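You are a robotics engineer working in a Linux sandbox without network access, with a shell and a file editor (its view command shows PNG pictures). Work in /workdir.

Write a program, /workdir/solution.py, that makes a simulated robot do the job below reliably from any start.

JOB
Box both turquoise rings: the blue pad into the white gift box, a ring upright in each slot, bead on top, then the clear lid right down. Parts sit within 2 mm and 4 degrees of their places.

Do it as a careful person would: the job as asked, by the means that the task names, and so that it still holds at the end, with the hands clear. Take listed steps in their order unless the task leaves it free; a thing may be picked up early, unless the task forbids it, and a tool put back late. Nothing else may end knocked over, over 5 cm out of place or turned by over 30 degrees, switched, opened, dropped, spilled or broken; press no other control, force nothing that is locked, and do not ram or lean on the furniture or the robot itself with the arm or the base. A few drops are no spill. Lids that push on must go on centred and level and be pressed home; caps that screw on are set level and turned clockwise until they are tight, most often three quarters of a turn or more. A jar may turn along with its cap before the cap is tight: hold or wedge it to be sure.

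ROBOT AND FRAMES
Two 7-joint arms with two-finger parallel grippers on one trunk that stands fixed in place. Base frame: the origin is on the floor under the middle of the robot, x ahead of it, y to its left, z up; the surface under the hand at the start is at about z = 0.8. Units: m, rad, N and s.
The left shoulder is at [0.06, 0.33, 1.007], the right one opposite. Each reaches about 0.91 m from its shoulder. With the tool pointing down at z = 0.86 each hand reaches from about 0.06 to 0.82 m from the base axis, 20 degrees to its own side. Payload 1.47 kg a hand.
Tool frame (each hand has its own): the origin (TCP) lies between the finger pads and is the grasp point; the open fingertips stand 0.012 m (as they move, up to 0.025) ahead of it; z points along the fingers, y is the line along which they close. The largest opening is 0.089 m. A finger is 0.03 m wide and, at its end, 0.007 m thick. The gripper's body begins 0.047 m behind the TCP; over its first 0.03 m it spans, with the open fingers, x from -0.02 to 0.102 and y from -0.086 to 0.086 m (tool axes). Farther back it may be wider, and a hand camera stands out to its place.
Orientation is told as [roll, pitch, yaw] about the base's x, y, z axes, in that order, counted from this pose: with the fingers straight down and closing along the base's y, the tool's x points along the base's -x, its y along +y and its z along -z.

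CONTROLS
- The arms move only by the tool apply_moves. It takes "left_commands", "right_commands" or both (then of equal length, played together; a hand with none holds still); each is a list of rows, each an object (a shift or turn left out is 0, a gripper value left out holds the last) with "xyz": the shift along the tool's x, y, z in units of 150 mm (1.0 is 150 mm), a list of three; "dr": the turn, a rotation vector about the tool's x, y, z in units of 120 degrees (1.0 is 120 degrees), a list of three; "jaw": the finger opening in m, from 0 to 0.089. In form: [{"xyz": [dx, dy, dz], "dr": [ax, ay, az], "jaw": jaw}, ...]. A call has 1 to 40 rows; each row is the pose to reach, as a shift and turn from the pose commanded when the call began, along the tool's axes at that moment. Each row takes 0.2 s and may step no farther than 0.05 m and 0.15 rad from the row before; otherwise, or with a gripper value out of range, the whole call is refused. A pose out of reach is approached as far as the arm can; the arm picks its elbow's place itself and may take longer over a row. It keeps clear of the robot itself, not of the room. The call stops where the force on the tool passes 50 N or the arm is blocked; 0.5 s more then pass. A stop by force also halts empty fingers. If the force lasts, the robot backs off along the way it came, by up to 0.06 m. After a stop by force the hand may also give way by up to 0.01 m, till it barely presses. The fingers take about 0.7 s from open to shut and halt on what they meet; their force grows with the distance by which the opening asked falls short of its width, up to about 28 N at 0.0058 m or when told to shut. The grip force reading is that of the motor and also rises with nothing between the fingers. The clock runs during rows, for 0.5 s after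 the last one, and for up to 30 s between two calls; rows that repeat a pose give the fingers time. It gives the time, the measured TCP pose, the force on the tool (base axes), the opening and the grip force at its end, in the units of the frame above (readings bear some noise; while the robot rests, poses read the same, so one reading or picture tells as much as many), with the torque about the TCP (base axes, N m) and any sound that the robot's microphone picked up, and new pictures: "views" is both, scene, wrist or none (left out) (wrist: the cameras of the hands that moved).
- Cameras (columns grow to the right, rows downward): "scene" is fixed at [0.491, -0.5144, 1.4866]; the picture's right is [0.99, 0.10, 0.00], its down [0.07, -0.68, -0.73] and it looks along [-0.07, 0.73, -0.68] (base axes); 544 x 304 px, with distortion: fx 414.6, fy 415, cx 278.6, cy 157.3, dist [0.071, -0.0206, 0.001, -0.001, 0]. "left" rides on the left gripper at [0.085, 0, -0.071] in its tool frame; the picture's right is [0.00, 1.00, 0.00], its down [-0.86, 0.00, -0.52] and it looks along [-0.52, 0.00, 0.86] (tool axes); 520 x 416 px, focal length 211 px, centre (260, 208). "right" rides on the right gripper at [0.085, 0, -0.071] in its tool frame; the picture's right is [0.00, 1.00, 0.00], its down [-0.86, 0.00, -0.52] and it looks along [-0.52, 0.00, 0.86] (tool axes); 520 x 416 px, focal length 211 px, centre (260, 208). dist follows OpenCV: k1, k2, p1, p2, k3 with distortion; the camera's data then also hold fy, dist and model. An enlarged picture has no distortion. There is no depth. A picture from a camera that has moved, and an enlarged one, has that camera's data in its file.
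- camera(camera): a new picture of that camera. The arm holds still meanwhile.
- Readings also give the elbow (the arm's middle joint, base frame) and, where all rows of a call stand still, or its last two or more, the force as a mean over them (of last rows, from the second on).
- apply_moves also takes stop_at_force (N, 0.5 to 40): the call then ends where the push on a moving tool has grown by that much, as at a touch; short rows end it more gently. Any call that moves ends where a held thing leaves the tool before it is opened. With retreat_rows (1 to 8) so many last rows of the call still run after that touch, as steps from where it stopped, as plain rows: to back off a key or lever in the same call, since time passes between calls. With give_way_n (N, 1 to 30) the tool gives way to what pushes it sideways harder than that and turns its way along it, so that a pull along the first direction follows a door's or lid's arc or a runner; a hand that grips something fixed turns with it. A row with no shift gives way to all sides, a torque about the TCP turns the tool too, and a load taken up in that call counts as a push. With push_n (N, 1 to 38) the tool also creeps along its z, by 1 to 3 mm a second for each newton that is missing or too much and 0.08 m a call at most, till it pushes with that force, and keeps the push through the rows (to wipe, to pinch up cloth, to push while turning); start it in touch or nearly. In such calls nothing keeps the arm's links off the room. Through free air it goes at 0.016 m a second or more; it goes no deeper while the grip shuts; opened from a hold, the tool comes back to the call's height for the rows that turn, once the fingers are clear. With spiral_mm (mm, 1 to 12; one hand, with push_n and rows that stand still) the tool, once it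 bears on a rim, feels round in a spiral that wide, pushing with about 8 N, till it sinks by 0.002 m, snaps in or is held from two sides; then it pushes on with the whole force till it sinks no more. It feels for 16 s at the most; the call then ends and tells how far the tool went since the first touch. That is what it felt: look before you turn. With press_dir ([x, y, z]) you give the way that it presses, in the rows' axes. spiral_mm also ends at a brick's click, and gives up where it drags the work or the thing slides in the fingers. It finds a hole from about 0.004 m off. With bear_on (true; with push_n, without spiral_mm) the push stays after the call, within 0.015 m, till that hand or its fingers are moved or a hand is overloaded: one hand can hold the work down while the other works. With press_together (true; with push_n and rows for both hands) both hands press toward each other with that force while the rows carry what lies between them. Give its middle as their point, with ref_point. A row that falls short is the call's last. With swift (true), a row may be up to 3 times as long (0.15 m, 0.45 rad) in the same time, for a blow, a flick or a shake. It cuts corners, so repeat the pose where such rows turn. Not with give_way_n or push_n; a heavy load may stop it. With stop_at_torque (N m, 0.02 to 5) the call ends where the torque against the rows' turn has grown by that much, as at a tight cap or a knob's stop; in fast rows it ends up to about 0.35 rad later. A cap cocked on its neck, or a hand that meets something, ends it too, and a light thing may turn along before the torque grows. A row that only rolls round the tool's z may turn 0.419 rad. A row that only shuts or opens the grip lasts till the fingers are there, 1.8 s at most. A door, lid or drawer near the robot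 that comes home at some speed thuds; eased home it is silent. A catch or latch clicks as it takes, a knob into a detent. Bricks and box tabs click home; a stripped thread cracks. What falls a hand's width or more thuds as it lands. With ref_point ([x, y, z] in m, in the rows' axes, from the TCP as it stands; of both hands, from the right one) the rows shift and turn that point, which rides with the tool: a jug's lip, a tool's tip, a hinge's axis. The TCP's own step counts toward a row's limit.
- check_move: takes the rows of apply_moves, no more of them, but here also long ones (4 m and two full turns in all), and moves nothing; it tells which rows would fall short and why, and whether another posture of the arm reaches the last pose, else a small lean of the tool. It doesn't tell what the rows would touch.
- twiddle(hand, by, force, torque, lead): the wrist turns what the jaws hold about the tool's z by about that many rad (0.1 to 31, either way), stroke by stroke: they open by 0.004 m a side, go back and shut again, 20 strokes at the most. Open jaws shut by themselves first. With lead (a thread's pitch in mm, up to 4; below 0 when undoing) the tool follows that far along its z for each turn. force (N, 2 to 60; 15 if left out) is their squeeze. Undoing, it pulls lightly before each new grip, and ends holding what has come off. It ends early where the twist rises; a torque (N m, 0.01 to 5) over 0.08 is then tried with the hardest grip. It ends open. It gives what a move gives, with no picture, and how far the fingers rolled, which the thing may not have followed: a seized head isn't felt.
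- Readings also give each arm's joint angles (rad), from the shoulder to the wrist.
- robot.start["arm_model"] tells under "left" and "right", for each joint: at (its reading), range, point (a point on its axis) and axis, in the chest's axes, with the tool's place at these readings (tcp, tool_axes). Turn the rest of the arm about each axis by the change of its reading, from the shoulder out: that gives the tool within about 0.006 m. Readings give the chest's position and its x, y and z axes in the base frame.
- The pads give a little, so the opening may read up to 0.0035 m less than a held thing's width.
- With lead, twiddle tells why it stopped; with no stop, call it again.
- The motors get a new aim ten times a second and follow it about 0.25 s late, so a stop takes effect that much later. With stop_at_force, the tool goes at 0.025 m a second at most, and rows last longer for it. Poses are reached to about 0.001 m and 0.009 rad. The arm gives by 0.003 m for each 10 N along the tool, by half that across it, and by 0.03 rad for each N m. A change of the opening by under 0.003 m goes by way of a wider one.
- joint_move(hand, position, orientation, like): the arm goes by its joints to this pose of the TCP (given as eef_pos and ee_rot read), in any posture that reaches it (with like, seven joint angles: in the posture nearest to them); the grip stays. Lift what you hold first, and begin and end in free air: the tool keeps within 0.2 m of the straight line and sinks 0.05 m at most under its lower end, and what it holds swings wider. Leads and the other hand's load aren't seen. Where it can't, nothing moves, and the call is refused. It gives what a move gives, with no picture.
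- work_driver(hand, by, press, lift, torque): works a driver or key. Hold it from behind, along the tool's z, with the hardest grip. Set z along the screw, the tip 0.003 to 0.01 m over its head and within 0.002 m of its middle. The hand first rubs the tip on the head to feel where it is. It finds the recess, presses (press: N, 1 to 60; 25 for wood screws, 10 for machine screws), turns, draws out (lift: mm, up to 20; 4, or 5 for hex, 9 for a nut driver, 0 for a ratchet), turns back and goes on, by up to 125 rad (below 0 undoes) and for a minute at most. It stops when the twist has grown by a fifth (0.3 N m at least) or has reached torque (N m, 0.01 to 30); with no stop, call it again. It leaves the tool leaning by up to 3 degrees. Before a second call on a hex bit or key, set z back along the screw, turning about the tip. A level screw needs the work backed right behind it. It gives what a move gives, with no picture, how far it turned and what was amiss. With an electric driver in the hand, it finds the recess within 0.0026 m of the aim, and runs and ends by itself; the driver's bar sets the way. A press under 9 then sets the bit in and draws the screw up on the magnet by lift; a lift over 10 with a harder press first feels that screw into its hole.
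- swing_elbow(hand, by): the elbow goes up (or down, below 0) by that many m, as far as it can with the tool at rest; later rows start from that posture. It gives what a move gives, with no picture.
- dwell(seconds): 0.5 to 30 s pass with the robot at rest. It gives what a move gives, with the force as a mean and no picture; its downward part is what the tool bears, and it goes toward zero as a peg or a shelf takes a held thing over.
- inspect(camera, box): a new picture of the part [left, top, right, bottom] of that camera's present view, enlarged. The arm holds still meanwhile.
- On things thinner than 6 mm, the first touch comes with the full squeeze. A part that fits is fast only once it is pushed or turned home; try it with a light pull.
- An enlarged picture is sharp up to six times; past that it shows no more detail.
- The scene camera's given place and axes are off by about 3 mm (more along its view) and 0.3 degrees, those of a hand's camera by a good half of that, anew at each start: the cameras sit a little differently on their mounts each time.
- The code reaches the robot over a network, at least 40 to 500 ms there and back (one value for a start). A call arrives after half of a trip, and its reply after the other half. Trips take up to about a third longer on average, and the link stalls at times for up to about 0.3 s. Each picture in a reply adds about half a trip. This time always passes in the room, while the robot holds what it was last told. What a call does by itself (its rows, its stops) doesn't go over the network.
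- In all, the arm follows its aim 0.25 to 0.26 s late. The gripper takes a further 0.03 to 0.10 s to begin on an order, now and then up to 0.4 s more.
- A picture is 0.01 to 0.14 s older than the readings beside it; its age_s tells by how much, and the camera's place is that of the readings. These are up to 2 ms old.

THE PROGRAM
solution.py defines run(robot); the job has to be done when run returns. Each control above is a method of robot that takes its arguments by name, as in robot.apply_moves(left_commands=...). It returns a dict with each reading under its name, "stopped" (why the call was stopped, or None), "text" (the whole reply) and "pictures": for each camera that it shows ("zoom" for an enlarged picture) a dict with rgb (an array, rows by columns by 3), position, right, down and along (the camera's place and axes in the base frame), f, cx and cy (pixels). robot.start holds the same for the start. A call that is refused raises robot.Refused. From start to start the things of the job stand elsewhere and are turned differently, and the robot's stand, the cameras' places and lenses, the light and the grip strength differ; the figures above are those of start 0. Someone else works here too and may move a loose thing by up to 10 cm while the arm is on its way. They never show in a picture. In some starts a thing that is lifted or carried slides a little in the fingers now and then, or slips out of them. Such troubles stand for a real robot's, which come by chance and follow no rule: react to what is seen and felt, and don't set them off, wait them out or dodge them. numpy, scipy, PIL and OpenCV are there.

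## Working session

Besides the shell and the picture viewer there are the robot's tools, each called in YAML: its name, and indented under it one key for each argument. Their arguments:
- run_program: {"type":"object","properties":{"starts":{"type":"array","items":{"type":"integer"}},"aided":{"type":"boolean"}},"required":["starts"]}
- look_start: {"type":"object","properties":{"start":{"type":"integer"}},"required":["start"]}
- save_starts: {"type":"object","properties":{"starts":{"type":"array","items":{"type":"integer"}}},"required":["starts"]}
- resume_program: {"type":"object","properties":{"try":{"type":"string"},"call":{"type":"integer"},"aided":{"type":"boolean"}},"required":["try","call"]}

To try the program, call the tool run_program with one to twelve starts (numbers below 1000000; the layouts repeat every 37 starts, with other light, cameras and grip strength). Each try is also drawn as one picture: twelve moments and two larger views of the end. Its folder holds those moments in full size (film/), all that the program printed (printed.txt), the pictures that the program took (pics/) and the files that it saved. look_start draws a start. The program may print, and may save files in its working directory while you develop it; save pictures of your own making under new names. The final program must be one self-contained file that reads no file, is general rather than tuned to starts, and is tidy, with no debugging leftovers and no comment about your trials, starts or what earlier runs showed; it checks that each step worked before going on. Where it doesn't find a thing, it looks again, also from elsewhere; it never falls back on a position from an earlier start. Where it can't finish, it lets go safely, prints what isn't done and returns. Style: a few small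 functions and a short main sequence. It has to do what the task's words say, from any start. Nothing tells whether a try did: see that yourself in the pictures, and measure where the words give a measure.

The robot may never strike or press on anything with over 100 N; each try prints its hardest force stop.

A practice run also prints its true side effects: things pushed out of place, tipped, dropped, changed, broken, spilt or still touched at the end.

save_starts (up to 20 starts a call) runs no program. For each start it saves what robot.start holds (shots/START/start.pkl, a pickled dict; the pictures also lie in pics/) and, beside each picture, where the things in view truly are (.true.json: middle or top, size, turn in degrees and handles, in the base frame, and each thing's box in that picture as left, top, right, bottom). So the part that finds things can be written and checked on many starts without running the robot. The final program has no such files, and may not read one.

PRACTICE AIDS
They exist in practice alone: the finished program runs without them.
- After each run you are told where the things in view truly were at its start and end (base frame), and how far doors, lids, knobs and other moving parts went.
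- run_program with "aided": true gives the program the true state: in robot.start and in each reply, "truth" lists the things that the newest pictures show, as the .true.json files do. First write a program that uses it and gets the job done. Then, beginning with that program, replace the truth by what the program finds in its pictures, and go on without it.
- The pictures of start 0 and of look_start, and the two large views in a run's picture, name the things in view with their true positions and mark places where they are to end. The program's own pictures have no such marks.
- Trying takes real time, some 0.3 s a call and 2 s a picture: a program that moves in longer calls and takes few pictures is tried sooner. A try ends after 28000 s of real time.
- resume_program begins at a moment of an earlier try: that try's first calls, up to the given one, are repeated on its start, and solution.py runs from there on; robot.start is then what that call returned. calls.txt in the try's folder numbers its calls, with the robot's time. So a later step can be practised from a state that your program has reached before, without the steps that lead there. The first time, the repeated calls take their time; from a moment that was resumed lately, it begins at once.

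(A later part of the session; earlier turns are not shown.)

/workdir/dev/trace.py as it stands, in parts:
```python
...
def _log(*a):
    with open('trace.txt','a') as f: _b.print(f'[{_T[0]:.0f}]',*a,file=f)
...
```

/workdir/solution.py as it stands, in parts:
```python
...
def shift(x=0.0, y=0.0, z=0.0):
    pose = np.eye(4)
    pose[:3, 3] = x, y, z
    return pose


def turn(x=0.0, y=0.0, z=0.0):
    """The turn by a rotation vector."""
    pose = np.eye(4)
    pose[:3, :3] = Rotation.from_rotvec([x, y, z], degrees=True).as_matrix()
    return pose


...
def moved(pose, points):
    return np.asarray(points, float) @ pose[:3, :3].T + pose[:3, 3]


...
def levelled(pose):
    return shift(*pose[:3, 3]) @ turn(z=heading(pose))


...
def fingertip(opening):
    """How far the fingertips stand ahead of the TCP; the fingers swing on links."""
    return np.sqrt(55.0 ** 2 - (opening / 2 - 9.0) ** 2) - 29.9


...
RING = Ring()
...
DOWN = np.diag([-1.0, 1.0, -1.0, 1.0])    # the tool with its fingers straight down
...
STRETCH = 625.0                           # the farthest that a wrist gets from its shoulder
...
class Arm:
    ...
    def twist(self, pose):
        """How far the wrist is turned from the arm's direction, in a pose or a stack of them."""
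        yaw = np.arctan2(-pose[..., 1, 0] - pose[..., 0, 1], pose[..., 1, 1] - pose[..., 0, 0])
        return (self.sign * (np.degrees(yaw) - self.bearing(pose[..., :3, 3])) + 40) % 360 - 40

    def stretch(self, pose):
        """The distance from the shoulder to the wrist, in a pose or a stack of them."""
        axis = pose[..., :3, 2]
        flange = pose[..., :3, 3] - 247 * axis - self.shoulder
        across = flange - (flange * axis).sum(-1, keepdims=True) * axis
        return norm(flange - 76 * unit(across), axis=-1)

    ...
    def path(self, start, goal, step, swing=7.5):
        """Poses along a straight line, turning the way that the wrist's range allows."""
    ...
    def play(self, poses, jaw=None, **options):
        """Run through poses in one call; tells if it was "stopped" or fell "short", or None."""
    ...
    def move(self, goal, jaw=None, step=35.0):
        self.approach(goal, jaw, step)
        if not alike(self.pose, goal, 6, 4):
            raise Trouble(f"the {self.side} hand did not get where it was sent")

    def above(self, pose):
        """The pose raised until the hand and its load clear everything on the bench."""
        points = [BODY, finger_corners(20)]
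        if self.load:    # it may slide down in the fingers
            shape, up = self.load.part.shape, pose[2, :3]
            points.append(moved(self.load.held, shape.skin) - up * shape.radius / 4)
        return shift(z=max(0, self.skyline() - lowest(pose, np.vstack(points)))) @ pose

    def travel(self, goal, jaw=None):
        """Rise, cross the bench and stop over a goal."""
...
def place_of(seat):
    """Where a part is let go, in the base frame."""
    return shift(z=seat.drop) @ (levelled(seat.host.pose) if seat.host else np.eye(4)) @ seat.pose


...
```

```bash
cd /workdir; cat src/d_bench.py src/e_plan.py
```

```text
# ---------------------------------------------------------------- where things are

VANTAGES = [(510, 110, 25), (620, 110, 20), (560, 20, 120), (570, 100, 200)]    # x, |y|, twist
GOOD = 0.6    # the least quality of a fit that is believed


class Part:
    def __init__(self, name, shape):
        self.name, self.shape = name, shape
        self.pose = None       # None while it is lost
        self.sure = False      # measured from close by, and not disturbed since
        self.fell = None       # where a block left the fingers; it may lie anyhow until placed
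        self.placed = False    # last seen in the place that the job has for it
        self.views = []        # from the latest close look
        self.missed_by = None  # the arm whose close look did not show it

    @property
    def middle(self):
        return moved(self.pose, self.shape.middle)

    def near(self, other, distance):
        known = self.pose is not None and other.pose is not None
        return known and norm((self.middle - other.middle)[:2]) < distance


class Bench:
    """The two arms and what is known of the parts."""

    def __init__(self, robot):
        self.arms = [Arm(robot, side, self.skyline) for side in ("right", "left")]
        self.pad, self.holder = Part("pad", PAD), Part("ring holder", HOLDER)
        self.box, self.lid = Part("box", BOX), Part("lid", LID)
        self.rings = [Part("first ring", RING), Part("second ring", RING)]
        self.parts = [self.pad, self.holder, self.box, self.lid] + self.rings
        self.flops = []        # the tool's poses at grasps that came to nothing
        self.reopenings = 0

    def others(self, part):
        return [other for other in self.parts if other is not part and other.pose is not None]

    def covers(self, part):
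        """The solids that may hide a part's edges, or be taken for those of a clear one."""
        margin = np.array([[-2], [2]]) * part.shape.clear
        return [(other.pose, [solid + margin for solid in other.shape.solids])
                for other in self.others(part) if not other.shape.clear]

    def skyline(self):
        """A height above all parts on the bench; one that fell may lie on top of the others."""
        loads = [arm.load.part for arm in self.arms if arm.load]
        loose = [part for part in self.parts if part not in loads]
        tops = [moved(part.pose, part.shape.skin)[:, 2].max() + 4 for part in loose
                if part.pose is not None]
        unsure = any(part.fell is not None and not part.sure for part in loose)
        return max([CLEAR + 34 * unsure] + tops)

    def centre(self):
        return np.mean([part.middle for part in self.others(None)] + [(560, 0, TABLE)], axis=0)

    def beads(self, but=None):
        return [moved(ring.pose, RING.bead) for ring in self.others(but) if ring.shape is RING]

    def use(self, arm):
        """Make room for an arm and see that its camera is calibrated."""
        other = self.arms[arm is self.arms[0]]
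        if gap(other.pose, other.rest)[0] > 10:
            other.travel(other.rest, WIDE)
        for x, y, twist in VANTAGES:
            if not arm.calibrated:
                arm.travel(arm.facing((x, arm.sign * y, TABLE + 220), twist))
                arm.calibrate()
        return arm

    def observer(self, part):
        """The arm that is best placed to look at a part."""
        return self.use(min(self.arms, key=lambda arm: norm(part.middle - arm.shoulder)
                            + 0.3 * min(norm(part.middle - arm.pose[:3, 3]), 200)
                            + 170 * (arm is part.missed_by)))

    def close_views(self, arm, part, radius):
        """Views of a part from one side after another, the least hidden first."""
        point = part.middle
        solids = [(other.pose, other.shape.solids) for other in self.others(part)]
        skin = moved(part.pose, part.shape.skin)

        def drawback(pose):
            eye = (pose @ arm.mount)[:3, 3]
            unseen = np.any([hidden(moved(inv(at), skin), moved(inv(at), eye), solid)
                             for at, solid in solids] + [skin[:, 2] < 0], axis=0).mean()
            near = sum(gap(pose, done)[1] < 60 for done in used)
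            return unseen + near + abs(arm.twist(pose) - arm.twist(arm.pose)) / 1000

        height = max(CLEAR, point[2] + 25) + 30
        poses, used = [arm.facing((*point[:2], height), twist) for twist in range(20, 291, 45)], []
        while len(used) < 5:
            used.append(poses.pop(int(np.argmin([drawback(pose) for pose in poses]))))
            arm.travel(used[-1], WIDE)
            yield arm.look(point, radius)

    def examine(self, part):
        """Measure a part, and the one that it may sit in, from close by."""
        host, fell = self.pad if part.shape is RING else self.box, part.fell is not None
        hosted = part is not host and part.near(host, 25)
        radius = max(part.shape.radius + 8 + 25 * fell, 38 if hosted else 28)
        arm, views, fit = self.observer(part), [], Fit(None, 0.0)
        for view in self.close_views(arm, part, radius):
            views.append(view)
            if len(views) < 2:
                continue
            if hosted and len(views) == 2:
                self.refit(host, views)
            covers = self.covers(part)
            if part.shape is RING:
                fit = best([fit] + [fit_ring([other, view], part.middle, self.beads(part), covers)
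                                    for other in views[:-1]])
            else:
                anyhow = fell or hosted and len(views) > 2 and fit.quality < GOOD
                fit = best([fit, fit_block(part.shape, part.pose, views[-2:], covers, anyhow)])
            if fit.quality > 0.75 or len(views) > 2 and not 0.35 < fit.quality < GOOD:
                break
        part.sure, part.views = fit.quality > GOOD, views[-2:]
        part.pose, part.missed_by = (fit.pose, None) if part.sure else (None, arm)

    def refit(self, part, views):
        """Correct a block's pose by these views; tells if it was still about there."""
        fit = fit_block(part.shape, part.pose, views, self.covers(part))
        if fit.quality > GOOD:
            part.pose = fit.pose
        return fit.quality > GOOD

    def seek_block(self, part, arm, view):
        """Look for a block in a wide view and check the likely places in enlarged ones."""
        covers, shape, fit = self.covers(part), part.shape, Fit(None, 0.0)
        guesses = search(shape, view, covers, self.centre(), SPREAD)[:6]
        if shape is LID and self.box.pose is not None:
            guesses.append(self.box.pose @ shift(z=BOX_SHOULDER))
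        for guess in guesses:
            if fit.quality < 0.85:
                zoom = arm.look(moved(guess, shape.middle), shape.radius + 15)
                fit = best([fit, fit_block(shape, guess, [zoom], covers)])
        return fit.pose if fit.quality > GOOD + 0.1 else None

    def seek_fallen(self, part, view):
        """Look closely at the likely places round the one where a block fell, and at the box."""
        guesses = search(part.shape, view, self.covers(part), part.fell, SPREAD / 2)[:2]
        if self.box.pose is not None:
            guesses.append(self.box.pose @ shift(z=BOX_SHOULDER))
        for guess in guesses:
            if part.pose is None:
                part.pose = guess
                self.examine(part)

    def seek_rings(self, arm, view):
        """Look for beads in a wide view, and in enlarged parts of it if too few show there."""
        centre = self.centre()
        tiles = [np.array([x, y, TABLE]) for x in (440, 580, 720) for y in (-240, -80, 80, 240)]
        missing, spots = [ring for ring in self.rings if ring.pose is None], []
        for tile in [None] + sorted(tiles, key=lambda tile: norm(tile - centre)):
            if len(spots) < len(missing) and (tile is None or view.shows(tile[None])[0]):
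                spots += self.new_beads(view if tile is None else arm.look(tile, 85), spots)
        for spot in sorted(spots, key=lambda spot: norm(spot - centre)):
            for ring in [ring for ring in missing if ring.pose is None][:1]:
                ring.pose = shift(*spot - RING.bead)
                self.examine(ring)

    def new_beads(self, view, spots):
        """Where a view shows bead-like patches near the other parts, apart from the known ones."""
        found = [view.at_height(middle_of(hull), TABLE + 20) for hull in beads_in(view, TABLE + 20)]
        return [spot for spot in found
                if norm(spot - self.centre()) < SPREAD and 320 < spot[0] < 830
                and all(norm(np.cross(bead - view.eye, unit(spot - view.eye))) > 9
                        for bead in self.beads() + spots)]

    def survey(self, first=0):
        """Search for every lost part, from one vantage after another."""
        for (x, y, twist), arm in product(VANTAGES[first:] + VANTAGES[:first], self.arms):
            if all(part.pose is not None for part in self.parts):
                return
            self.use(arm).travel(arm.facing((x, arm.sign * y, TABLE + 220), twist), WIDE)
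            view = arm.look()
            for part in self.parts:
                if part.pose is None and part.shape is not RING:
                    part.pose = self.seek_block(part, arm, view)
            self.seek_rings(arm, view)
            for part in self.parts:
                if part.pose is None and part.fell is not None:
                    self.seek_fallen(part, view)

    def find(self, part):
        """Make sure of a part's pose: look closely where it was seen, else search for it."""
        for vantage in (0, 0, 1, 2):
            if part.pose is None:
                self.survey(vantage)
            if part.pose is None:
                break
            if not part.sure:
                self.examine(part)
            if part.sure:
                return
        raise Trouble(f"the {part.name} cannot be found")


# ---------------------------------------------------------------- grasps and routes

Grasp = namedtuple("Grasp", "hold width cost")    # hold: the tool's pose in the part's frame
Route = namedtuple("Route", "cost part arm grasp opening seat")
# A place for a part, in its host's frame: the part goes in by depth and is let go at drop above.
Seat = namedtuple("Seat", "host pose depth drop cost", defaults=(0.0, 0.0, 0.0))


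def grasps_at(frame, faces, width, leans, bites, cost=0.0):
    """Grasps of a frame's origin from above; a bite is (depth, offset sideways, cost)."""
    return [Grasp(frame @ turn(z=face) @ turn(y=lean) @ DOWN
                  @ shift(x=side * aside, z=depth - fingertip(width)), width, cost + extra)
            for face, lean, (depth, aside, extra) in product(faces, leans, bites)
            for side in ((1, -1) if aside else (0,))]


def clearance(tool, opening, points):
    """The distance from the fingers to the nearest of these points; below 0 inside."""
    local = moved(inv(tool), points[norm(points - tool[:3, 3], axis=1) < 85])
    return min(np.maximum(low - local, local - high).max(1).min(initial=20)
               for low, high in finger_solids(opening))


def ring_grasps():
    """The bead by its sides, or by its ends where the band stays free; else the whole ring."""
    bead = shift(*RING.bead)
    grasps = grasps_at(bead, (0, 180), 11, range(-50, 51, 5),
                       [(5, 0, 0), (3.5, 0, 3), (5, 9, 3), (3.5, 9, 6)])
    grasps += grasps_at(bead, (0, 180), 11, [*range(-90, -54, 5), *range(55, 91, 5)],
                        [(5, 0, 0), (3.5, 0, 3), (3.5, 10, 8), (2.2, 10, 20)], 30)
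    ends = grasps_at(bead, (90, 270), 15, range(-110, 111, 5), [
        (4.5, 0, 0), (3.5, 0, 3), (4.5, 8, 1), (4, 11, 3), (3.4, 12, 5), (3, 12.5, 9)], 18)
    for skew in (-10, 0, 10):
        ends += grasps_at(bead @ turn(y=skew), (90, 270), 15, range(-40, 41, 10),
                          [(3, 0, 0), (2, 0, 15)], 30 + abs(skew))
    for skew in (-15, 15):
        grasps += grasps_at(bead @ turn(x=skew), (0, 180), 11, range(-30, 31, 5),
                            [(3, 0, 0), (2.2, 0, 6)], 35)
    band = np.vstack([RING.band(60)[0] * [1.06, 0, 1.06] + [0, y, 0] for y in (-1.5, 1.5)])
    grasps += [grasp for grasp in ends if clearance(grasp.hold, 15.4, band) > 0]
    leans = [side * lean for side in (1, -1) for lean in (81, 91, 130, 135, 140, 145, 180)]
    grasps += grasps_at(np.eye(4), (90, 270), 19.6, leans, [
        (5, 0, 0), (3, 0, 2), (3, 5, 3), (3, 10, 4), (2, 0, 20), (1, 0, 30), (0, 0, 45)], 12)
    leans = [side * lean for side in (1, -1) for lean in (51, 61, 71, 101, 111, 155, 165, 195, 205)]
    grasps += grasps_at(np.eye(4), (90, 270), 19.6, leans, [(5, 0, 0), (3, 6, 3), (2, 12, 9)], 45)
    for slant, skew in product((81, -81), (-15, 0, 15)):
        frame = shift(z=2.8) @ turn(x=slant) @ turn(z=skew)
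        grasps += grasps_at(frame, (0, 180), 25.5, [0],
                            [(3.4, 0, 0), (3.4, 10, 2), (2, 0, 25)], 20 + abs(skew))
        grasps += grasps_at(frame, (0, 180), 25.5, (-24, -12, 12, 24),
                            [(2.4, 12, 0), (1.6, 12, 5)], 50 + abs(skew))
    return grasps


def block_grasps(shape, width, bites):
    """A block's sides from above, and from all round to turn it over."""
    top, middle = shift(z=shape.height), shift(*shape.middle)
    return (grasps_at(top, SQUARE, width, range(-48, 49, 4), bites)
            + grasps_at(middle, SQUARE, width, range(-180, 180, 5), [(-1, 0, 20), (-7, 0, 25)]))


SQUARE = (0, 90, 180, 270)
GRASPS = {
    PAD: block_grasps(PAD, 45, [(13, 0, 0), (10.5, 0, 8), (8, 0, 14), (5.5, 0, 18),
                                (5.5, 12, 25), (3.5, 12, 35)]),
    LID: block_grasps(LID, 58, [(15, 0, 0), (8, 0, 14)]),
    RING: ring_grasps(),
}
HOLDS = {shape: np.array([grasp.hold for grasp in grasps]) for shape, grasps in GRASPS.items()}


def strain(arm, pose, shape):
    """How awkward each grasp of a part in this pose is for an arm; endless where out of range."""
    tools = pose @ HOLDS[shape]
    twist, lean = arm.twist(tools), np.degrees(np.arccos(np.clip(-tools[:, 2, 2], -1, 1)))
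    stretch = np.maximum(arm.stretch(tools), arm.stretch(shift(z=45) @ tools))
    cost = 0.2 * lean + 0.3 * np.maximum(0, stretch - STRETCH + 30) + 0.015 * abs(twist - 100)
    fine = (stretch < STRETCH) & (5 < twist) & (twist < 290) & (lowest(tools, BODY) > CLEAR - 10)
    return np.where(fine, cost, np.inf)


def staleness(bench, pose, shape):
    """The cost of each grasp of a part in this pose for being like those that came to nothing."""
    tools = pose @ HOLDS[shape]
    cost = np.zeros(len(tools))
    for flop in bench.flops:
        step = inv(flop) @ tools
        similar = (norm(step[:, :3, 3], axis=1) < 30) & (abs(step[:, 1, 1]) > 0.9)
        cost += similar * np.where(step[:, 2, 2] > 0.93, 20, 10)
    return np.where(cost < 45, cost, np.inf)


def room(tool, width, points, spares):
    """The cost of the tightness round a grasp, and the finger opening that suits it."""
    shut, options = clearance(tool, width, points), [(np.inf, None)]
    if lowest(tool, finger_corners(width)) > TABLE + 0.1 and shut > 0.3:
        for spare in spares:
            free = clearance(tool, width + spare, points)
            least = min(shut, free if spare > 4 else free + 2)    # barely open, it may brush a part
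            if least > 0.3:
                cost = 3 * max(0, 3 - free) + 2 * max(0, 8 - spare) + 30 * max(0, 0.8 - least)
                options.append((cost, width + spare))
    return min(options)


def obstacles(bench, part):
    return np.vstack([moved(other.pose, other.shape.skin) for other in bench.others(part)])


def place_of(seat):
    """Where a part is let go, in the base frame."""
    return shift(z=seat.drop) @ (levelled(seat.host.pose) if seat.host else np.eye(4)) @ seat.pose


def routes(bench, part, start, seats, spares=(12, 8, 5)):
    """The ways to take a part from a pose to one of these seats, cheapest first."""
    points, grasps, queue = obstacles(bench, part), GRASPS[part.shape], []
    pick = cache(lambda k: room(start @ grasps[k].hold, grasps[k].width, points, spares))
    for a, arm in enumerate(bench.arms):
        first = strain(arm, start, part.shape) + staleness(bench, start, part.shape)
        for s, seat in enumerate(seats):
            costs = first + strain(arm, place_of(seat), part.shape) + seat.cost
            queue += [(costs[k] + grasps[k].cost, False, a, s, k)
                      for k in np.flatnonzero(costs < np.inf)]
    heapify(queue)
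    while queue:
        cost, whole, a, s, k = heappop(queue)    # whole: the cost includes the fingers' room
        tight, opening = pick(k)
        if whole:
            yield Route(cost, part, bench.arms[a], grasps[k], opening, seats[s])
        elif opening:
            tight += room(place_of(seats[s]) @ grasps[k].hold, grasps[k].width, points, (8, 3.5))[0]
            if tight < np.inf:
                heappush(queue, (cost + tight, True, a, s, k))


def rolled_in(ring, seat):
    """Whether a ring is in a seat's slot already, but has rolled over in it."""
    step = inv(place_of(seat)) @ ring.pose
    return norm(step[:2, 3]) < 3 and step[2, 3] < 2 and step[1, 1] > 0.95 and tilt(step) > 20


def slots(bench, ring, host, offset):
    """The seats in the slots of the pad or the holder that no other ring takes."""
    other = bench.rings[ring is bench.rings[0]]
    height = host.shape.height - SLOT_DEPTH + 9.9
    seats = [Seat(host, shift(y=y, z=height) @ turn(z=yaw), SLOT_DEPTH, drop, 3 * drop)
             for y, yaw, drop in product((offset, -offset), (0, 180), (0, 2.5, 5.5))]
    return [seat._replace(cost=seat.cost - 30 * rolled_in(ring, seat)) for seat in seats
            if other.pose is None or norm(other.middle - place_of(seat)[:3, 3]) > 14]


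def holder_slots(bench, part):
    """The seats in the holder that a ring can be moved to."""
    if part.shape is not RING or bench.holder.pose is None:
        return []
    return [seat._replace(cost=seat.cost + 20)
            for seat in slots(bench, part, bench.holder, HOLDER_SLOT)
            if norm(part.middle - place_of(seat)[:3, 3]) > 14 or rolled_in(part, seat)]


def seats_of(bench, part):
    """The places that the job has for a part; the pad is best turned so that rings go in easily."""
    box = bench.box
    if part.shape is RING:
        return slots(bench, part, bench.pad, PAD_SLOT)
    if part is bench.lid:
        return [Seat(box, shift(z=BOX_SHOULDER) @ turn(z=yaw), BOX_RIM - BOX_SHOULDER)
                for yaw in SQUARE]
    seats, extras = [], [grasp.cost for grasp in GRASPS[RING]]
    for yaw in SQUARE:
        ring = box.pose @ shift(z=22) @ turn(z=yaw)
        later = min(100, *((strain(arm, ring, RING) + extras).min() for arm in bench.arms))
        seats += [Seat(box, shift(z=BOX_FLOOR) @ turn(z=yaw), BOX_RIM - BOX_FLOOR, drop,
                       2 * later + drop / 2) for drop in (7, 11)]
    return seats


def free_spot(bench, part):
    """A place on bare table amid the parts."""
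    points = obstacles(bench, None)
    x, y, _ = np.median([other.middle for other in bench.others(part)], axis=0)
    spots = np.array(list(product(range(-60, 91, 15), range(-120, 121, 15)))) + (min(x, 580), y)
    rooms = np.array([norm(points[:, :2] - spot, axis=1).min() for spot in spots])
    fares = np.minimum(rooms, part.shape.radius + 35) - 0.1 * norm(spots - (540, 0), axis=1)
    return shift(*spots[fares.argmax()], TABLE)


def onward(bench, part, pose, goals):
    """The cost of the best way on from a pose to one of these seats."""
    return next((route.cost for route in routes(bench, part, pose, goals)), 200)


def ring_rests(bench, ring, goals):
    """Seats for a ring on bare table, best those with an easy way on to a goal."""
    spot, seats, lying = free_spot(bench, ring), [], tilt(ring.pose) > 55
    rests = [shift(z=3.5) @ turn(x=slant) for slant in (81, -81)] if lying else [shift(z=9.8)]
    for yaw, rest in product(range(0, 360, 30), rests):
        pose = spot @ turn(z=yaw) @ rest
        seats.append(Seat(None, pose, cost=onward(bench, ring, pose, goals)))
        if lying:    # from the edge of its bead a ring lies down by itself
            edge = shift(z=5.2) @ pose @ turn(x=24 * np.sign(pose[2, 1]))
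            seats.append(Seat(None, edge, drop=2, cost=seats[-1].cost + 20))
    pose = shift(*-ring.pose[:3, 3]) @ ring.pose    # a last resort: put down as it is
    pose = shift(z=-lowest(pose, RING.skin)) @ pose
    return seats + [Seat(None, spot @ turn(z=yaw) @ pose, drop=1, cost=300) for yaw in SQUARE]


def block_rests(bench, block, goals):
    """Seats for a block on bare table: upright, or other rests as steps to that. Let go at a
    slant it settles by itself."""
    spot, seats = free_spot(bench, block), []
    for slants in (0, 24, 36), (90, 100), (180,):
        goals = list(goals) + seats[::3]
        for yaw in range(0, 360, 30):
            poses = [turn(z=yaw) @ turn(x=slant) @ turn(z=face) @ shift(*-block.shape.middle)
                     for face, slant in product(SQUARE, slants)]
            poses = [spot @ shift(z=-lowest(pose, block.shape.corners)) @ pose for pose in poses]
            later = onward(bench, block, poses[0], goals) + slants[0]
            seats += [Seat(None, pose, cost=later + abs(tilt(pose) - slants[0])) for pose in poses]
    return seats


def ways(bench, part, seats):
    """Routes to these seats; then to places where the part can be taken anew; then routes that
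    take a boxed ring out of its way; last of all tight ones."""
    holder = holder_slots(bench, part)
    yield from routes(bench, part, part.pose, seats)
    yield from routes(bench, part, part.pose, holder)
    table = (ring_rests if part.shape is RING else block_rests)(bench, part, seats + holder)
    yield from routes(bench, part, part.pose, table)
    for ring in bench.rings:
        if part.shape is RING and ring.placed and ring.near(part, 45):
            yield from routes(bench, ring, ring.pose, holder_slots(bench, ring), (12, 8, 5, 3.5))
    yield from routes(bench, part, part.pose, seats + holder + table, (3.5,))


def choose(bench, part, seats):
    """The first route that the arm can follow."""
    refused = []
    for route in ways(bench, part, seats):
        ends = [pose @ route.grasp.hold for pose in (route.part.pose, place_of(route.seat))]
        if any(arm is route.arm and all(alike(*pair, 30, 4) for pair in zip(ends, poses))
               for arm, poses in refused):
            continue
        if bench.use(route.arm).reaches([shift(z=z) @ end for end in ends for z in (45, 0, 45)]):
            return route
        refused.append((route.arm, ends))
    raise Trouble(f"no way to take hold of the {part.name}")
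```

```bash
cd /workdir; cat src/f_steps.py; cat dev/sab.py
```

```text
# ---------------------------------------------------------------- taking and placing

# Where to aim, in the part's x and y, on one try after another when it meets the rim.
RING_TRIES = [(0, y) for y in (0, 0, 1, -1)]
BLOCK_TRIES = [(0, 0)] * 3 + list(product((0.6, -0.6), repeat=2))


def check_place(bench, arm, part):
    """A last look from above the grasp: someone may have moved the part."""
    view = arm.look(part.middle, part.shape.radius + 8)
    if part.shape is RING:
        fit = refine(RING, part.pose, [view], (0.6, 0.6, 0.6, 0.3, 0.3, 0.3), bench.covers(part))
    else:
        fit = fit_block(part.shape, part.pose, [view], bench.covers(part))
    if fit.quality < GOOD or not alike(part.pose, fit.pose):
        raise Trouble(f"the {part.name} is not where it was")
    part.pose = fit.pose


def centred(part, tool):
    """A part's pose in the tool frame after the fingers have shut; a standing ring tips."""
    held = inv(tool) @ part.pose
    if part.shape is RING and tilt(part.pose) < 20:
        bead, foot = moved(held, [RING.bead, (0, 0, -9.8)])
        swing = np.degrees(np.cross(bead - foot, (0, -bead[1], 0))) / norm(bead - foot) ** 2
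        return shift(*foot) @ turn(*swing) @ shift(*-foot) @ held
    return shift(y=-moved(held, part.shape.middle)[1]) @ held


def take(bench, route):
    part, arm, grasp = route.part, route.arm, route.grasp
    arm.travel(part.pose @ grasp.hold, WIDE)
    check_place(bench, arm, part)
    goal, part.sure, part.placed = part.pose @ grasp.hold, False, False
    arm.move(arm.above(goal), route.opening)
    if arm.feel(shift(z=4) @ goal, step=2.5) > 2 or arm.feel(goal, 2.5) > 2:
        raise Trouble(f"the fingers did not get round the {part.name}")
    arm.settle(goal, 0.4 if part.shape is RING else 0.8)
    arm.grip(grasp.width - 5)
    if not arm.holds(grasp.width):
        raise Trouble(f"the fingers did not close on the {part.name}")
    arm.load = Load(part, centred(part, arm.pose), grasp.width, part.pose)


def oddness(slide):
    """How unlikely a movement of the load between the fingers is, as a loss of quality."""
    return abs(slide[:3, 3]) @ (0.02, 0.05, 0.005) + abs(turn_of(slide)) @ (0.005, 0.015, 0.005)


def check_load(arm):
    """Measure how the part sits in the fingers now: it may have slid down or swung."""
    part, held, width, _ = arm.load
    part.pose = arm.pose @ held
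    view = arm.look(part.middle, part.shape.radius + 8)
    fit = refine(part.shape, part.pose, [view], (0.5,) * 6)
    if fit.quality < 0.8:
        spread = (1, 1, 1, *4 - 3 * abs(held[1, :3]))    # a swing is hard to see: expect little
        pinch = shift(*moved(held, RING.bead if part.shape is RING else part.shape.middle))
        slides = [*product(range(0, 13, 2), (-7, 0, 7), [0], (-7, 0, 7)),
                  *product((0, 3, 6), [0], range(-24, 25, 6), [0]),
                  *product((0, 3), (-15, 0, 15), [0], (-15, 0, 15))]
        starts = [shift(z=-drop) @ arm.pose @ pinch @ turn(*swing) @ inv(pinch) @ held
                  for drop, *swing in slides]
        fits = [fit] + [refine(part.shape, start, [view], spread) for start in starts]
        fit = max(fits, key=lambda fit: fit.quality - oddness(inv(arm.pose) @ fit.pose @ inv(held)))
    if fit.quality < 0.4 or not arm.holds(width):
        raise Trouble(f"the {part.name} has slipped")
    part.pose, arm.load = fit.pose, arm.load._replace(held=inv(arm.pose) @ fit.pose)


def check_host(bench, arm, host):
    """Whether the part that takes the load is still there; else follow it, with what is in it."""
    before, view = host.pose, arm.look(host.middle, host.shape.radius + 8)
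    if bench.refit(host, [view]) and alike(before, host.pose):
        return True
    host.pose = before
    riders = [(part, inv(before) @ part.pose) for part in bench.others(arm.load.part)
              if part.near(host, 28)]
    arm.travel(shift(z=40) @ arm.aim @ shift(x=-40))    # from here the fingers hide less
    for part, _ in riders:
        part.pose, part.sure = None, False
    found = bench.seek_block(host, arm, arm.look())
    if found is None:
        raise Trouble(f"the {host.name} is not where it was")
    for part, offset in riders:
        part.pose = host.shape.turned_like(found, before) @ offset
    return alike(before, host.pose)


def insert(arm, seat, aside=(0, 0)):
    """Lower the load into its seat, or a little aside of it; tells whether it went in."""
    goal, way_in = place_of(seat) @ shift(*aside) @ inv(arm.load.held), seat.depth - seat.drop
    rim = shift(z=way_in + 2) @ goal
    arm.move(arm.above(goal))
    if arm.feel(rim, step=2.5) > 2:
        return False
    arm.settle(rim, 0.35)
    return arm.feel(shift(z=-2) @ goal, step=0.5) < 4


def roll_upright(arm, seat):
    """Turn a ring about its own middle, so that the band stays in the slot."""
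    start = arm.pose @ arm.load.held
    step = inv(start) @ shift(z=1) @ place_of(seat)
    poses = [start @ shift(*share * step[:3, 3]) @ turn(*share * turn_of(step)) @ inv(arm.load.held)
             for share in np.linspace(0.05, 1, 20)]
    if not arm.play(poses + poses[-1:], stop_at_force=8):
        arm.settle(poses[-1], 0.4)


def release(bench, arm):
    (part, held, width, _), arm.load = arm.load, None
    part.pose = arm.pose @ held
    for ring in bench.rings:
        ring.sure = ring.sure and not ring.near(part, 60)
    arm.grip(room(arm.pose, width, obstacles(bench, part), (8, 3.5))[1] or width + 3.5)
    arm.move(arm.above(arm.aim), step=6)


def put(bench, route):
    part, arm, seat = route.part, route.arm, route.seat
    if part.shape is RING and seat.host and rolled_in(part, seat):
        roll_upright(arm, seat)
        return release(bench, arm)
    for aside in RING_TRIES if part.shape is RING else BLOCK_TRIES:
        arm.travel(place_of(seat) @ inv(arm.load.held))
        check_load(arm)
        if (seat.host is None or check_host(bench, arm, seat.host)) and insert(arm, seat, aside):
            if seat.host is bench.box and part is bench.lid:
                arm.feel(shift(z=-5) @ arm.aim, 8)
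            return release(bench, arm)
    raise Trouble(f"the {part.name} would not go into its place")


def transfer(bench, part, seats):
    """Take a part to one of these seats, or a step toward that."""
    route = choose(bench, part, seats)
    bench.flops.append(route.part.pose @ route.grasp.hold)
    take(bench, route)
    put(bench, route)
    bench.flops.pop()


def recover(bench):
    """Put back what is still held, free the hands, and trust no pose any more."""
    for arm in bench.arms:
        if arm.load and arm.holds(arm.load.width):
            seat = Seat(None, arm.load.origin, SLOT_DEPTH)
            try:
                arm.travel(seat.pose @ inv(arm.load.held))
                insert(arm, seat)
            finally:
                release(bench, arm)
        elif arm.load:
            part, arm.load = arm.load.part, None
            part.pose = None
            part.fell = None if part.shape is RING else np.r_[arm.pose[:2, 3], TABLE]
        if arm.above(arm.aim)[2, 3] > arm.aim[2, 3] + 2:
            arm.grip(arm.opening + 4)
            arm.move(arm.above(arm.aim), step=6)
    for part in bench.parts:
        part.sure = False
    bench.rings.reverse()    # one may be in the way of the other


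# ---------------------------------------------------------------- the job

def seated(bench, part):
    """Whether a part was last seen in one of its seats; a ring is judged mainly by its bead."""
    point, offsets, angles = np.zeros(3), (6, 6, 2), 3.5
    if part.shape is RING:
        point, offsets, angles = RING.bead, 1.5, (15, 10, 3.8)
    for seat in seats_of(bench, part):
        step = inv(levelled(seat.host.pose) @ seat.pose) @ part.pose
        if all(abs(moved(step, point) - point) < offsets) and all(abs(turn_of(step)) < angles):
            return True
    return False


def check(bench, part):
    """Whether a part is in its place; it gets a close look unless that is beyond doubt."""
    if not (part.sure and part.placed):
        bench.find(part)
        if not part.near(bench.box, 25):
            bench.find(bench.box)
        part.placed = seated(bench, part)
        part.fell = None if part.placed else part.fell
    return part.placed


def check_beads(bench):
    """Through the closed lid, the beads must still show over the slots."""
    lid, beads = bench.lid, []
    places = np.array([moved(lid.pose @ turn(z=yaw), (PAD_SLOT, 0, 23)) for yaw in SQUARE])
    for _ in bench.rings:
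        bead, _ = locate_bead(lid.views, lid.middle, beads)
        beads += [] if bead is None else [bead]
    if bench.reopenings < 2 and any(norm(places - bead, axis=1).min() > 7 for bead in beads):
        bench.reopenings += 1
        for ring in bench.rings:
            ring.placed = False


def advance(bench):
    """Do the next step of the job; tells whether all is done instead."""
    lid = bench.lid
    if any(part.pose is None for part in bench.parts if part is not bench.holder):
        bench.survey()
    if lid.fell is not None:
        bench.find(lid)
    contents = [bench.pad] + sorted(bench.rings, key=lambda ring: not ring.near(bench.box, 55))
    if lid.near(bench.box, 50) and check(bench, lid):
        check_beads(bench)
        if all(part.placed for part in contents):
            return True
    if lid.near(bench.box, 50):
        transfer(bench, lid, [])
        return False
    for part in contents + [lid]:
        if not check(bench, part):
            transfer(bench, part, seats_of(bench, part))
            break
    return False


def finish(bench):
    """Leave the hands empty and clear of the bench."""
    recover(bench)
    for arm in bench.arms:
        arm.travel(arm.rest, WIDE)


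def run(robot):
    bench, troubles, troubled = Bench(robot), Counter(), False
    for _ in range(36):
        try:
            if troubled:
                recover(bench)
            troubled = False
            if advance(bench):
                break
        except (Trouble, robot.Refused) as trouble:
            print("Trouble:", trouble)
            troubles[str(trouble)] += 1
            troubled = True
            if troubles[str(trouble)] > 7:
                break
    try:
        finish(bench)
    except (Trouble, robot.Refused) as trouble:
        print("The hands may not be clear:", trouble)
    undone = [part.name for part in (bench.pad, *bench.rings, bench.lid) if not part.placed]
    print("Not in place: " + ", ".join(undone) if undone else "Both rings are boxed.")


# ---- practice: let parts fall on purpose, to exercise the recovery
_todo=dict(SAB); _rng=[None]; _cl2=check_load; _seat=[None]
_wrap(G,'choose',lambda r,dt,*a:_seat.__setitem__(0,r.seat))
def check_load(arm):
    part=arm.load.part; kind=NAMES[part.shape]
    if _rng[0] is None: _rng[0]=np.random.default_rng(int(abs(arm.robot.start['left_eef_pos'][0])*1e6)+SEED)
    if _todo.get(kind,0)>0 and _seat[0].host is not None and _seat[0].host.name in('box','pad'):
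        _todo[kind]-=1; r=_rng[0]; d=r.uniform(*dict(ring=(3,40),pad=(3,50),lid=(3,60))[kind]); a=r.uniform(0,6.28)
        g=shift(d*np.cos(a),d*np.sin(a),0)@arm.aim
        if arm.stretch(g)>STRETCH-10: g=shift(-d*np.cos(a),-d*np.sin(a),0)@arm.aim
        arm.move(g@turn(z=r.uniform(-12,12)))
        p=arm.pose@arm.load.held; arm.play([arm.aim]*4,arm.opening+12); arm.play([arm.aim]*3,arm.load.width-12)
        t=arm.robot.camera(camera='scene').get('truth',[])
        _log('STOP sabotage',kind,round(d),p[:3,3],[(x['name'][:9],x['centre'],x.get('yaw'),x.get('tilt')) for x in t if kind in x['name'] and 'holder' not in x['name'] and norm(np.array(x['centre'][:2])*1000-p[:2,3])<110])
        raise Trouble(f'sabotage {kind} {_todo[kind]}')
    _cl2(arm)

_sv=Bench.survey; _t0=[0]
def _survey(b,first=0):
    _t0[0]+=first>0
    if _t0[0]>2 or _T[0]>3000: raise RuntimeError('long search')
    _sv(b,first)
Bench.survey=_survey
```

```bash
cd /workdir; cat dev/dbg.py | head -60; cat dev/trace.py | head -80; cat dev/sum2.sh
```

```text
# ---- development helpers
import pickle
np.set_printoptions(precision=2,suppress=True,linewidth=170)
def desc(T): return f'{T[:3,3]} yaw {heading(T):.1f} tilt {tilt(T):.1f}'
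def rel(T): return f'{T[:3,3]} {turn_of(T)}'
def overlay(view,shape,pose,covers=(),im=None,col=(0,0,255)):
    if im is None: im=np.ascontiguousarray(np.clip(view.rgb,0,255).astype(np.uint8)[:,:,::-1])
    for cue,loc,d in shape.outline(moved(inv(pose),view.eye),view):
        if not len(loc): continue
        P=moved(pose,loc); P=P[view.shows(P,view.covers+list(covers))]
        for p in view.project(P): cv2.circle(im,tuple(np.round(p*16).astype(int)),16,col,-1,cv2.LINE_AA,4)
    return im
_n=[0]
def show(tag,view,shape,pose,covers=()):
    _n[0]+=1; cv2.imwrite(f'ov{_n[0]:03d}_{tag}.jpg',overlay(view,shape,pose,covers))
def truth_of(r,name):
    return [shift(t['centre'][0]*1000,t['centre'][1]*1000,800)@turn(z=t['yaw']) for t in r['truth'] if t['name']==name]


# ---- development tracing
import time as _time
_T=[0.0]
import builtins as _b
def _log(*a):
    with open('trace.txt','a') as f: _b.print(f'[{_T[0]:.0f}]',*a,file=f)
def print(*a): _b.print(f'[{_T[0]:.0f}]',*a); _log(*a)
def _wrap(owner,name,after):
    f=owner[name] if isinstance(owner,dict) else getattr(owner,name)
    def g(*a,**k):
        t=_time.process_time(); r=f(*a,**k); after(r,_time.process_time()-t,*a,**k); return r
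    if isinstance(owner,dict): owner[name]=g
    else: setattr(owner,name,g)
G=globals(); NAMES={PAD:'pad',BOX:'box',LID:'lid',HOLDER:'holder',RING:'ring'}
def _ang(arm,q): return "(tw%d ln%d st%d)"%(arm.twist(q),180-tilt(q),arm.stretch(q))
_last=[None]; _LOG=[]
_truth={}
def _read(r,dt,arm,reply):
    _T[0]=reply.get('t',_T[0]); arm.force=np.array(reply[arm.side+'_force']); arm.joints=np.array(reply[arm.side+'_joint angles']); arm.reply=reply
    if _T[0]>2300: raise RuntimeError('too long')
_wrap(Arm,'read',_read)
_wrap(View,'__init__',lambda r,dt,v,pic,*a:setattr(v,'raw',pic['rgb']))
_wrap(Arm,'look',lambda r,dt,*a,**k:_last.__setitem__(0,r))
_wrap(Arm,'calibrate',lambda r,dt,arm:_log('cal',arm.side,arm.calibrated,arm.mount[:3,3]))
def _play(r,dt,arm,poses,jaw=None,**o):
    if r=='short': _log('  STOP short',[l for l in arm.reply['text'].split('\n') if 'out of reach' in l],arm.joints)
    elif r and 'stop_at_force' not in o: _log('  STOP',arm.reply['stopped'][:90],arm.opening,desc(arm.pose@DOWN))
    if abs(arm.joints[0])>2.2: _log('  STOP? joints',arm.side,arm.joints)
_wrap(Arm,'play',_play)
_wrap(Arm,'feel',lambda r,dt,arm,goal,*a,**k:_log('   feel',(arm.pose-goal)[:3,3],'F',arm.force,'stop' if arm.aim is arm.pose else ''))
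_wrap(Arm,'settle',lambda r,dt,arm,goal,*a,**k:_log('   settle',(arm.pose-goal)[:3,3],round(gap(arm.pose,goal)[1],2)))
_wrap(Arm,'reaches',lambda r,dt,arm,p:r or _log('  unreachable',arm.side,[_ang(arm,q) for q in p[1::3]]))
def _fb(r,dt,shape,guess,views,covers,*a):
    _log('  fit',NAMES[shape],desc(r.pose),'q',round(r.quality,2),len(views),'c%.2f'%stands_out(shape,r.pose,views,covers),f'{dt:.1f}s ov{_n[0]+1}'); show(NAMES[shape],views[-1],shape,r.pose,covers)
_wrap(G,'fit_block',_fb)
def _fr(r,dt,views,near,taken,covers):
    _log('  fit ring',r.pose is not None and desc(r.pose),r.pose is not None and moved(r.pose,RING.bead),'q',round(r.quality,2),f'{dt:.1f}s')
    for v in views: show('ring',v,RING,r.pose if r.pose is not None else shift(*near),covers)
_wrap(G,'fit_ring',_fr)
def _ch(r,dt,bench,part,seats):
    part=r.part
    ends=[p@r.grasp.hold for p in(part.pose,place_of(r.seat))]
    _log('ROUTE',part.name,r.arm.side,'to',r.seat.host and r.seat.host.name,'cost',round(r.cost,1),'w',r.grasp.width,'gc',r.grasp.cost,'open',r.opening,[_ang(r.arm,q) for q in ends],f'{dt:.1f}s')
_wrap(G,'choose',_ch)
def _cp(r,dt,bench,arm,part):
    if part.shape is RING: show('hover',_last[0],RING,part.pose)
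_wrap(G,'check_place',_cp)
_wrap(G,'take',lambda r,dt,bench,route:_log(' took',route.part.name,route.arm.opening))
_wrap(G,'roll_upright',lambda r,dt,arm,seat:_log('ROUTE rolled',rel(inv(place_of(seat))@arm.pose@arm.load.held)))
_cl=check_load
def check_load(arm):
    part,held=arm.load[:2]
    try: _cl(arm)
    finally:
        q=refine(part.shape,part.pose,[_last[0]],(.01,)*6).quality
        if q<.8 or gap(held,arm.load[1])[0]>1.5: v=_last[0]; pickle.dump((NAMES[part.shape],dict(rgb=v.raw,f=v.focal,cx=v.centre[0]+.5,cy=v.centre[1]+.5),v.camera,v.tool,v.opening,held),open(f'held{_T[0]:.0f}.pkl','wb'))
        _log('  in hand',rel(inv(held)@arm.load[1]),'q',round(q,2),'open',arm.opening); show('held',_last[0],part.shape,part.pose)
def _se(r,dt,bench,part):
    p=RING.bead if part.shape is RING else np.zeros(3)
    st=min([inv(levelled(s.host.pose)@s.pose)@part.pose for s in seats_of(bench,part)],key=lambda s:norm(s[:3,3])+norm(turn_of(s)))
    if norm(st[:3,3])<25: _log('SEATED' if r else 'NOT SEATED',part.name,moved(st,p)-p,turn_of(st))
_wrap(G,'seated',_se)
_run=run
def run(robot):
    import traceback
    for side in('left','right'):
        if side not in robot.start.get('pictures',{}): robot.start.setdefault('pictures',{})[side]=robot.camera(camera=side)['pictures'][side]
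    try: _run(robot)
    except Exception: traceback.print_exc(file=__import__('sys').stdout)
#!/bin/sh
for d in "$@"; do echo "== $d"; python3 - $d <<'PY'
import sys,re,numpy as np
out=[]
for l in open(sys.argv[1]+'/trace.txt'):
    B=re.findall(r'\[([^\]]*)\]',l); t=B[0]
    if 'ROUTE' in l and 'cost' in l:
        m=re.search(r'ROUTE (.*) (left|right) to (.*) cost \S+ w (\S+) gc (\S+)',l); ln=re.findall(r'ln(\d+)',l)
        out.append(f"\n[{t}] {m[1].split()[0]}>{m[3]} {m[2][0]} w{m[4]} gc{float(m[5]):.0f} l{'/'.join(ln)}:")
    elif 'in hand' in l:
        v=np.array(B[1].split(),float);a=np.array(B[2].split(),float);q=float(l.split(' q ')[1].split()[0])
        if np.linalg.norm(v)>1 or np.linalg.norm(a)>3 or q<.7: out.append(f" hand({' '.join('%.1f'%x for x in v)}|{' '.join('%.0f'%x for x in a)} q{q})")
    elif 'feel' in l and 'stop' in l: out.append(' s%.1f'%float(B[1].split()[2]))
    elif 'left the tool' in l: out.append(' DROP')
    elif 'Trouble' in l: out.append(f' [{t}]'+l.split('Trouble:')[1].strip()[-32:]+';')
    elif 'NOT SEATED' in l: out.append(f" NS({' '.join('%.1f'%float(x) for x in B[1].split())}|{' '.join('%.0f'%float(x) for x in B[2].split())})")
    elif 'boxed' in l or 'Not in' in l or 'STOP' in l: out.append(' '+l.strip()[:70])
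print(''.join(out).strip())
PY
done
```

```bash
cd /workdir; cat > dev/sab_roll.py <<'E'

# ---- practice: roll a seated ring over in its slot
_put=put; _left=[2]
def put(bench,route):
    _put(bench,route)
    part,arm,seat=route.part,route.arm,route.seat
    if part.shape is RING and seat.host is bench.pad and _left[0]>0 and getattr(part,'rolled',0)==0:
        _left[0]-=1; part.rolled=1
        p=levelled(place_of(seat)); out=np.sign(moved(inv(p),bench.pad.middle)[1])*-8
        sgn=1 if int(abs(arm.robot.start['left_eef_pos'][0])*1e5+_left[0])%2 else -1
        opts=[[p@shift(sgn*x,out,12.8-3+fingertip(0))@turn(z=f)@DOWN for x in(19,1)] for f in(90,270)]
        a,b=min(opts,key=lambda o:abs(arm.twist(o[0])-140))
        if arm.stretch(a)>STRETCH: return
        arm.travel(a,0); arm.move(a,0,step=3); arm.play(arm.path(arm.aim,b,1)+[b]*2); arm.move(arm.above(arm.aim),step=6)
        t=arm.robot.camera(camera='scene').get('truth',[])
        _log('STOP roll',[(x['centre'][2],x.get('tilt')) for x in t if 'ring' in x['name'] and 'holder' not in x['name']])
        for q in bench.parts: q.sure=False
E
cat src/*.py dev/dbg.py dev/trace.py dev/sab_roll.py > solution.py; python3 -m py_compile solution.py
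```

```text
(no output)
```

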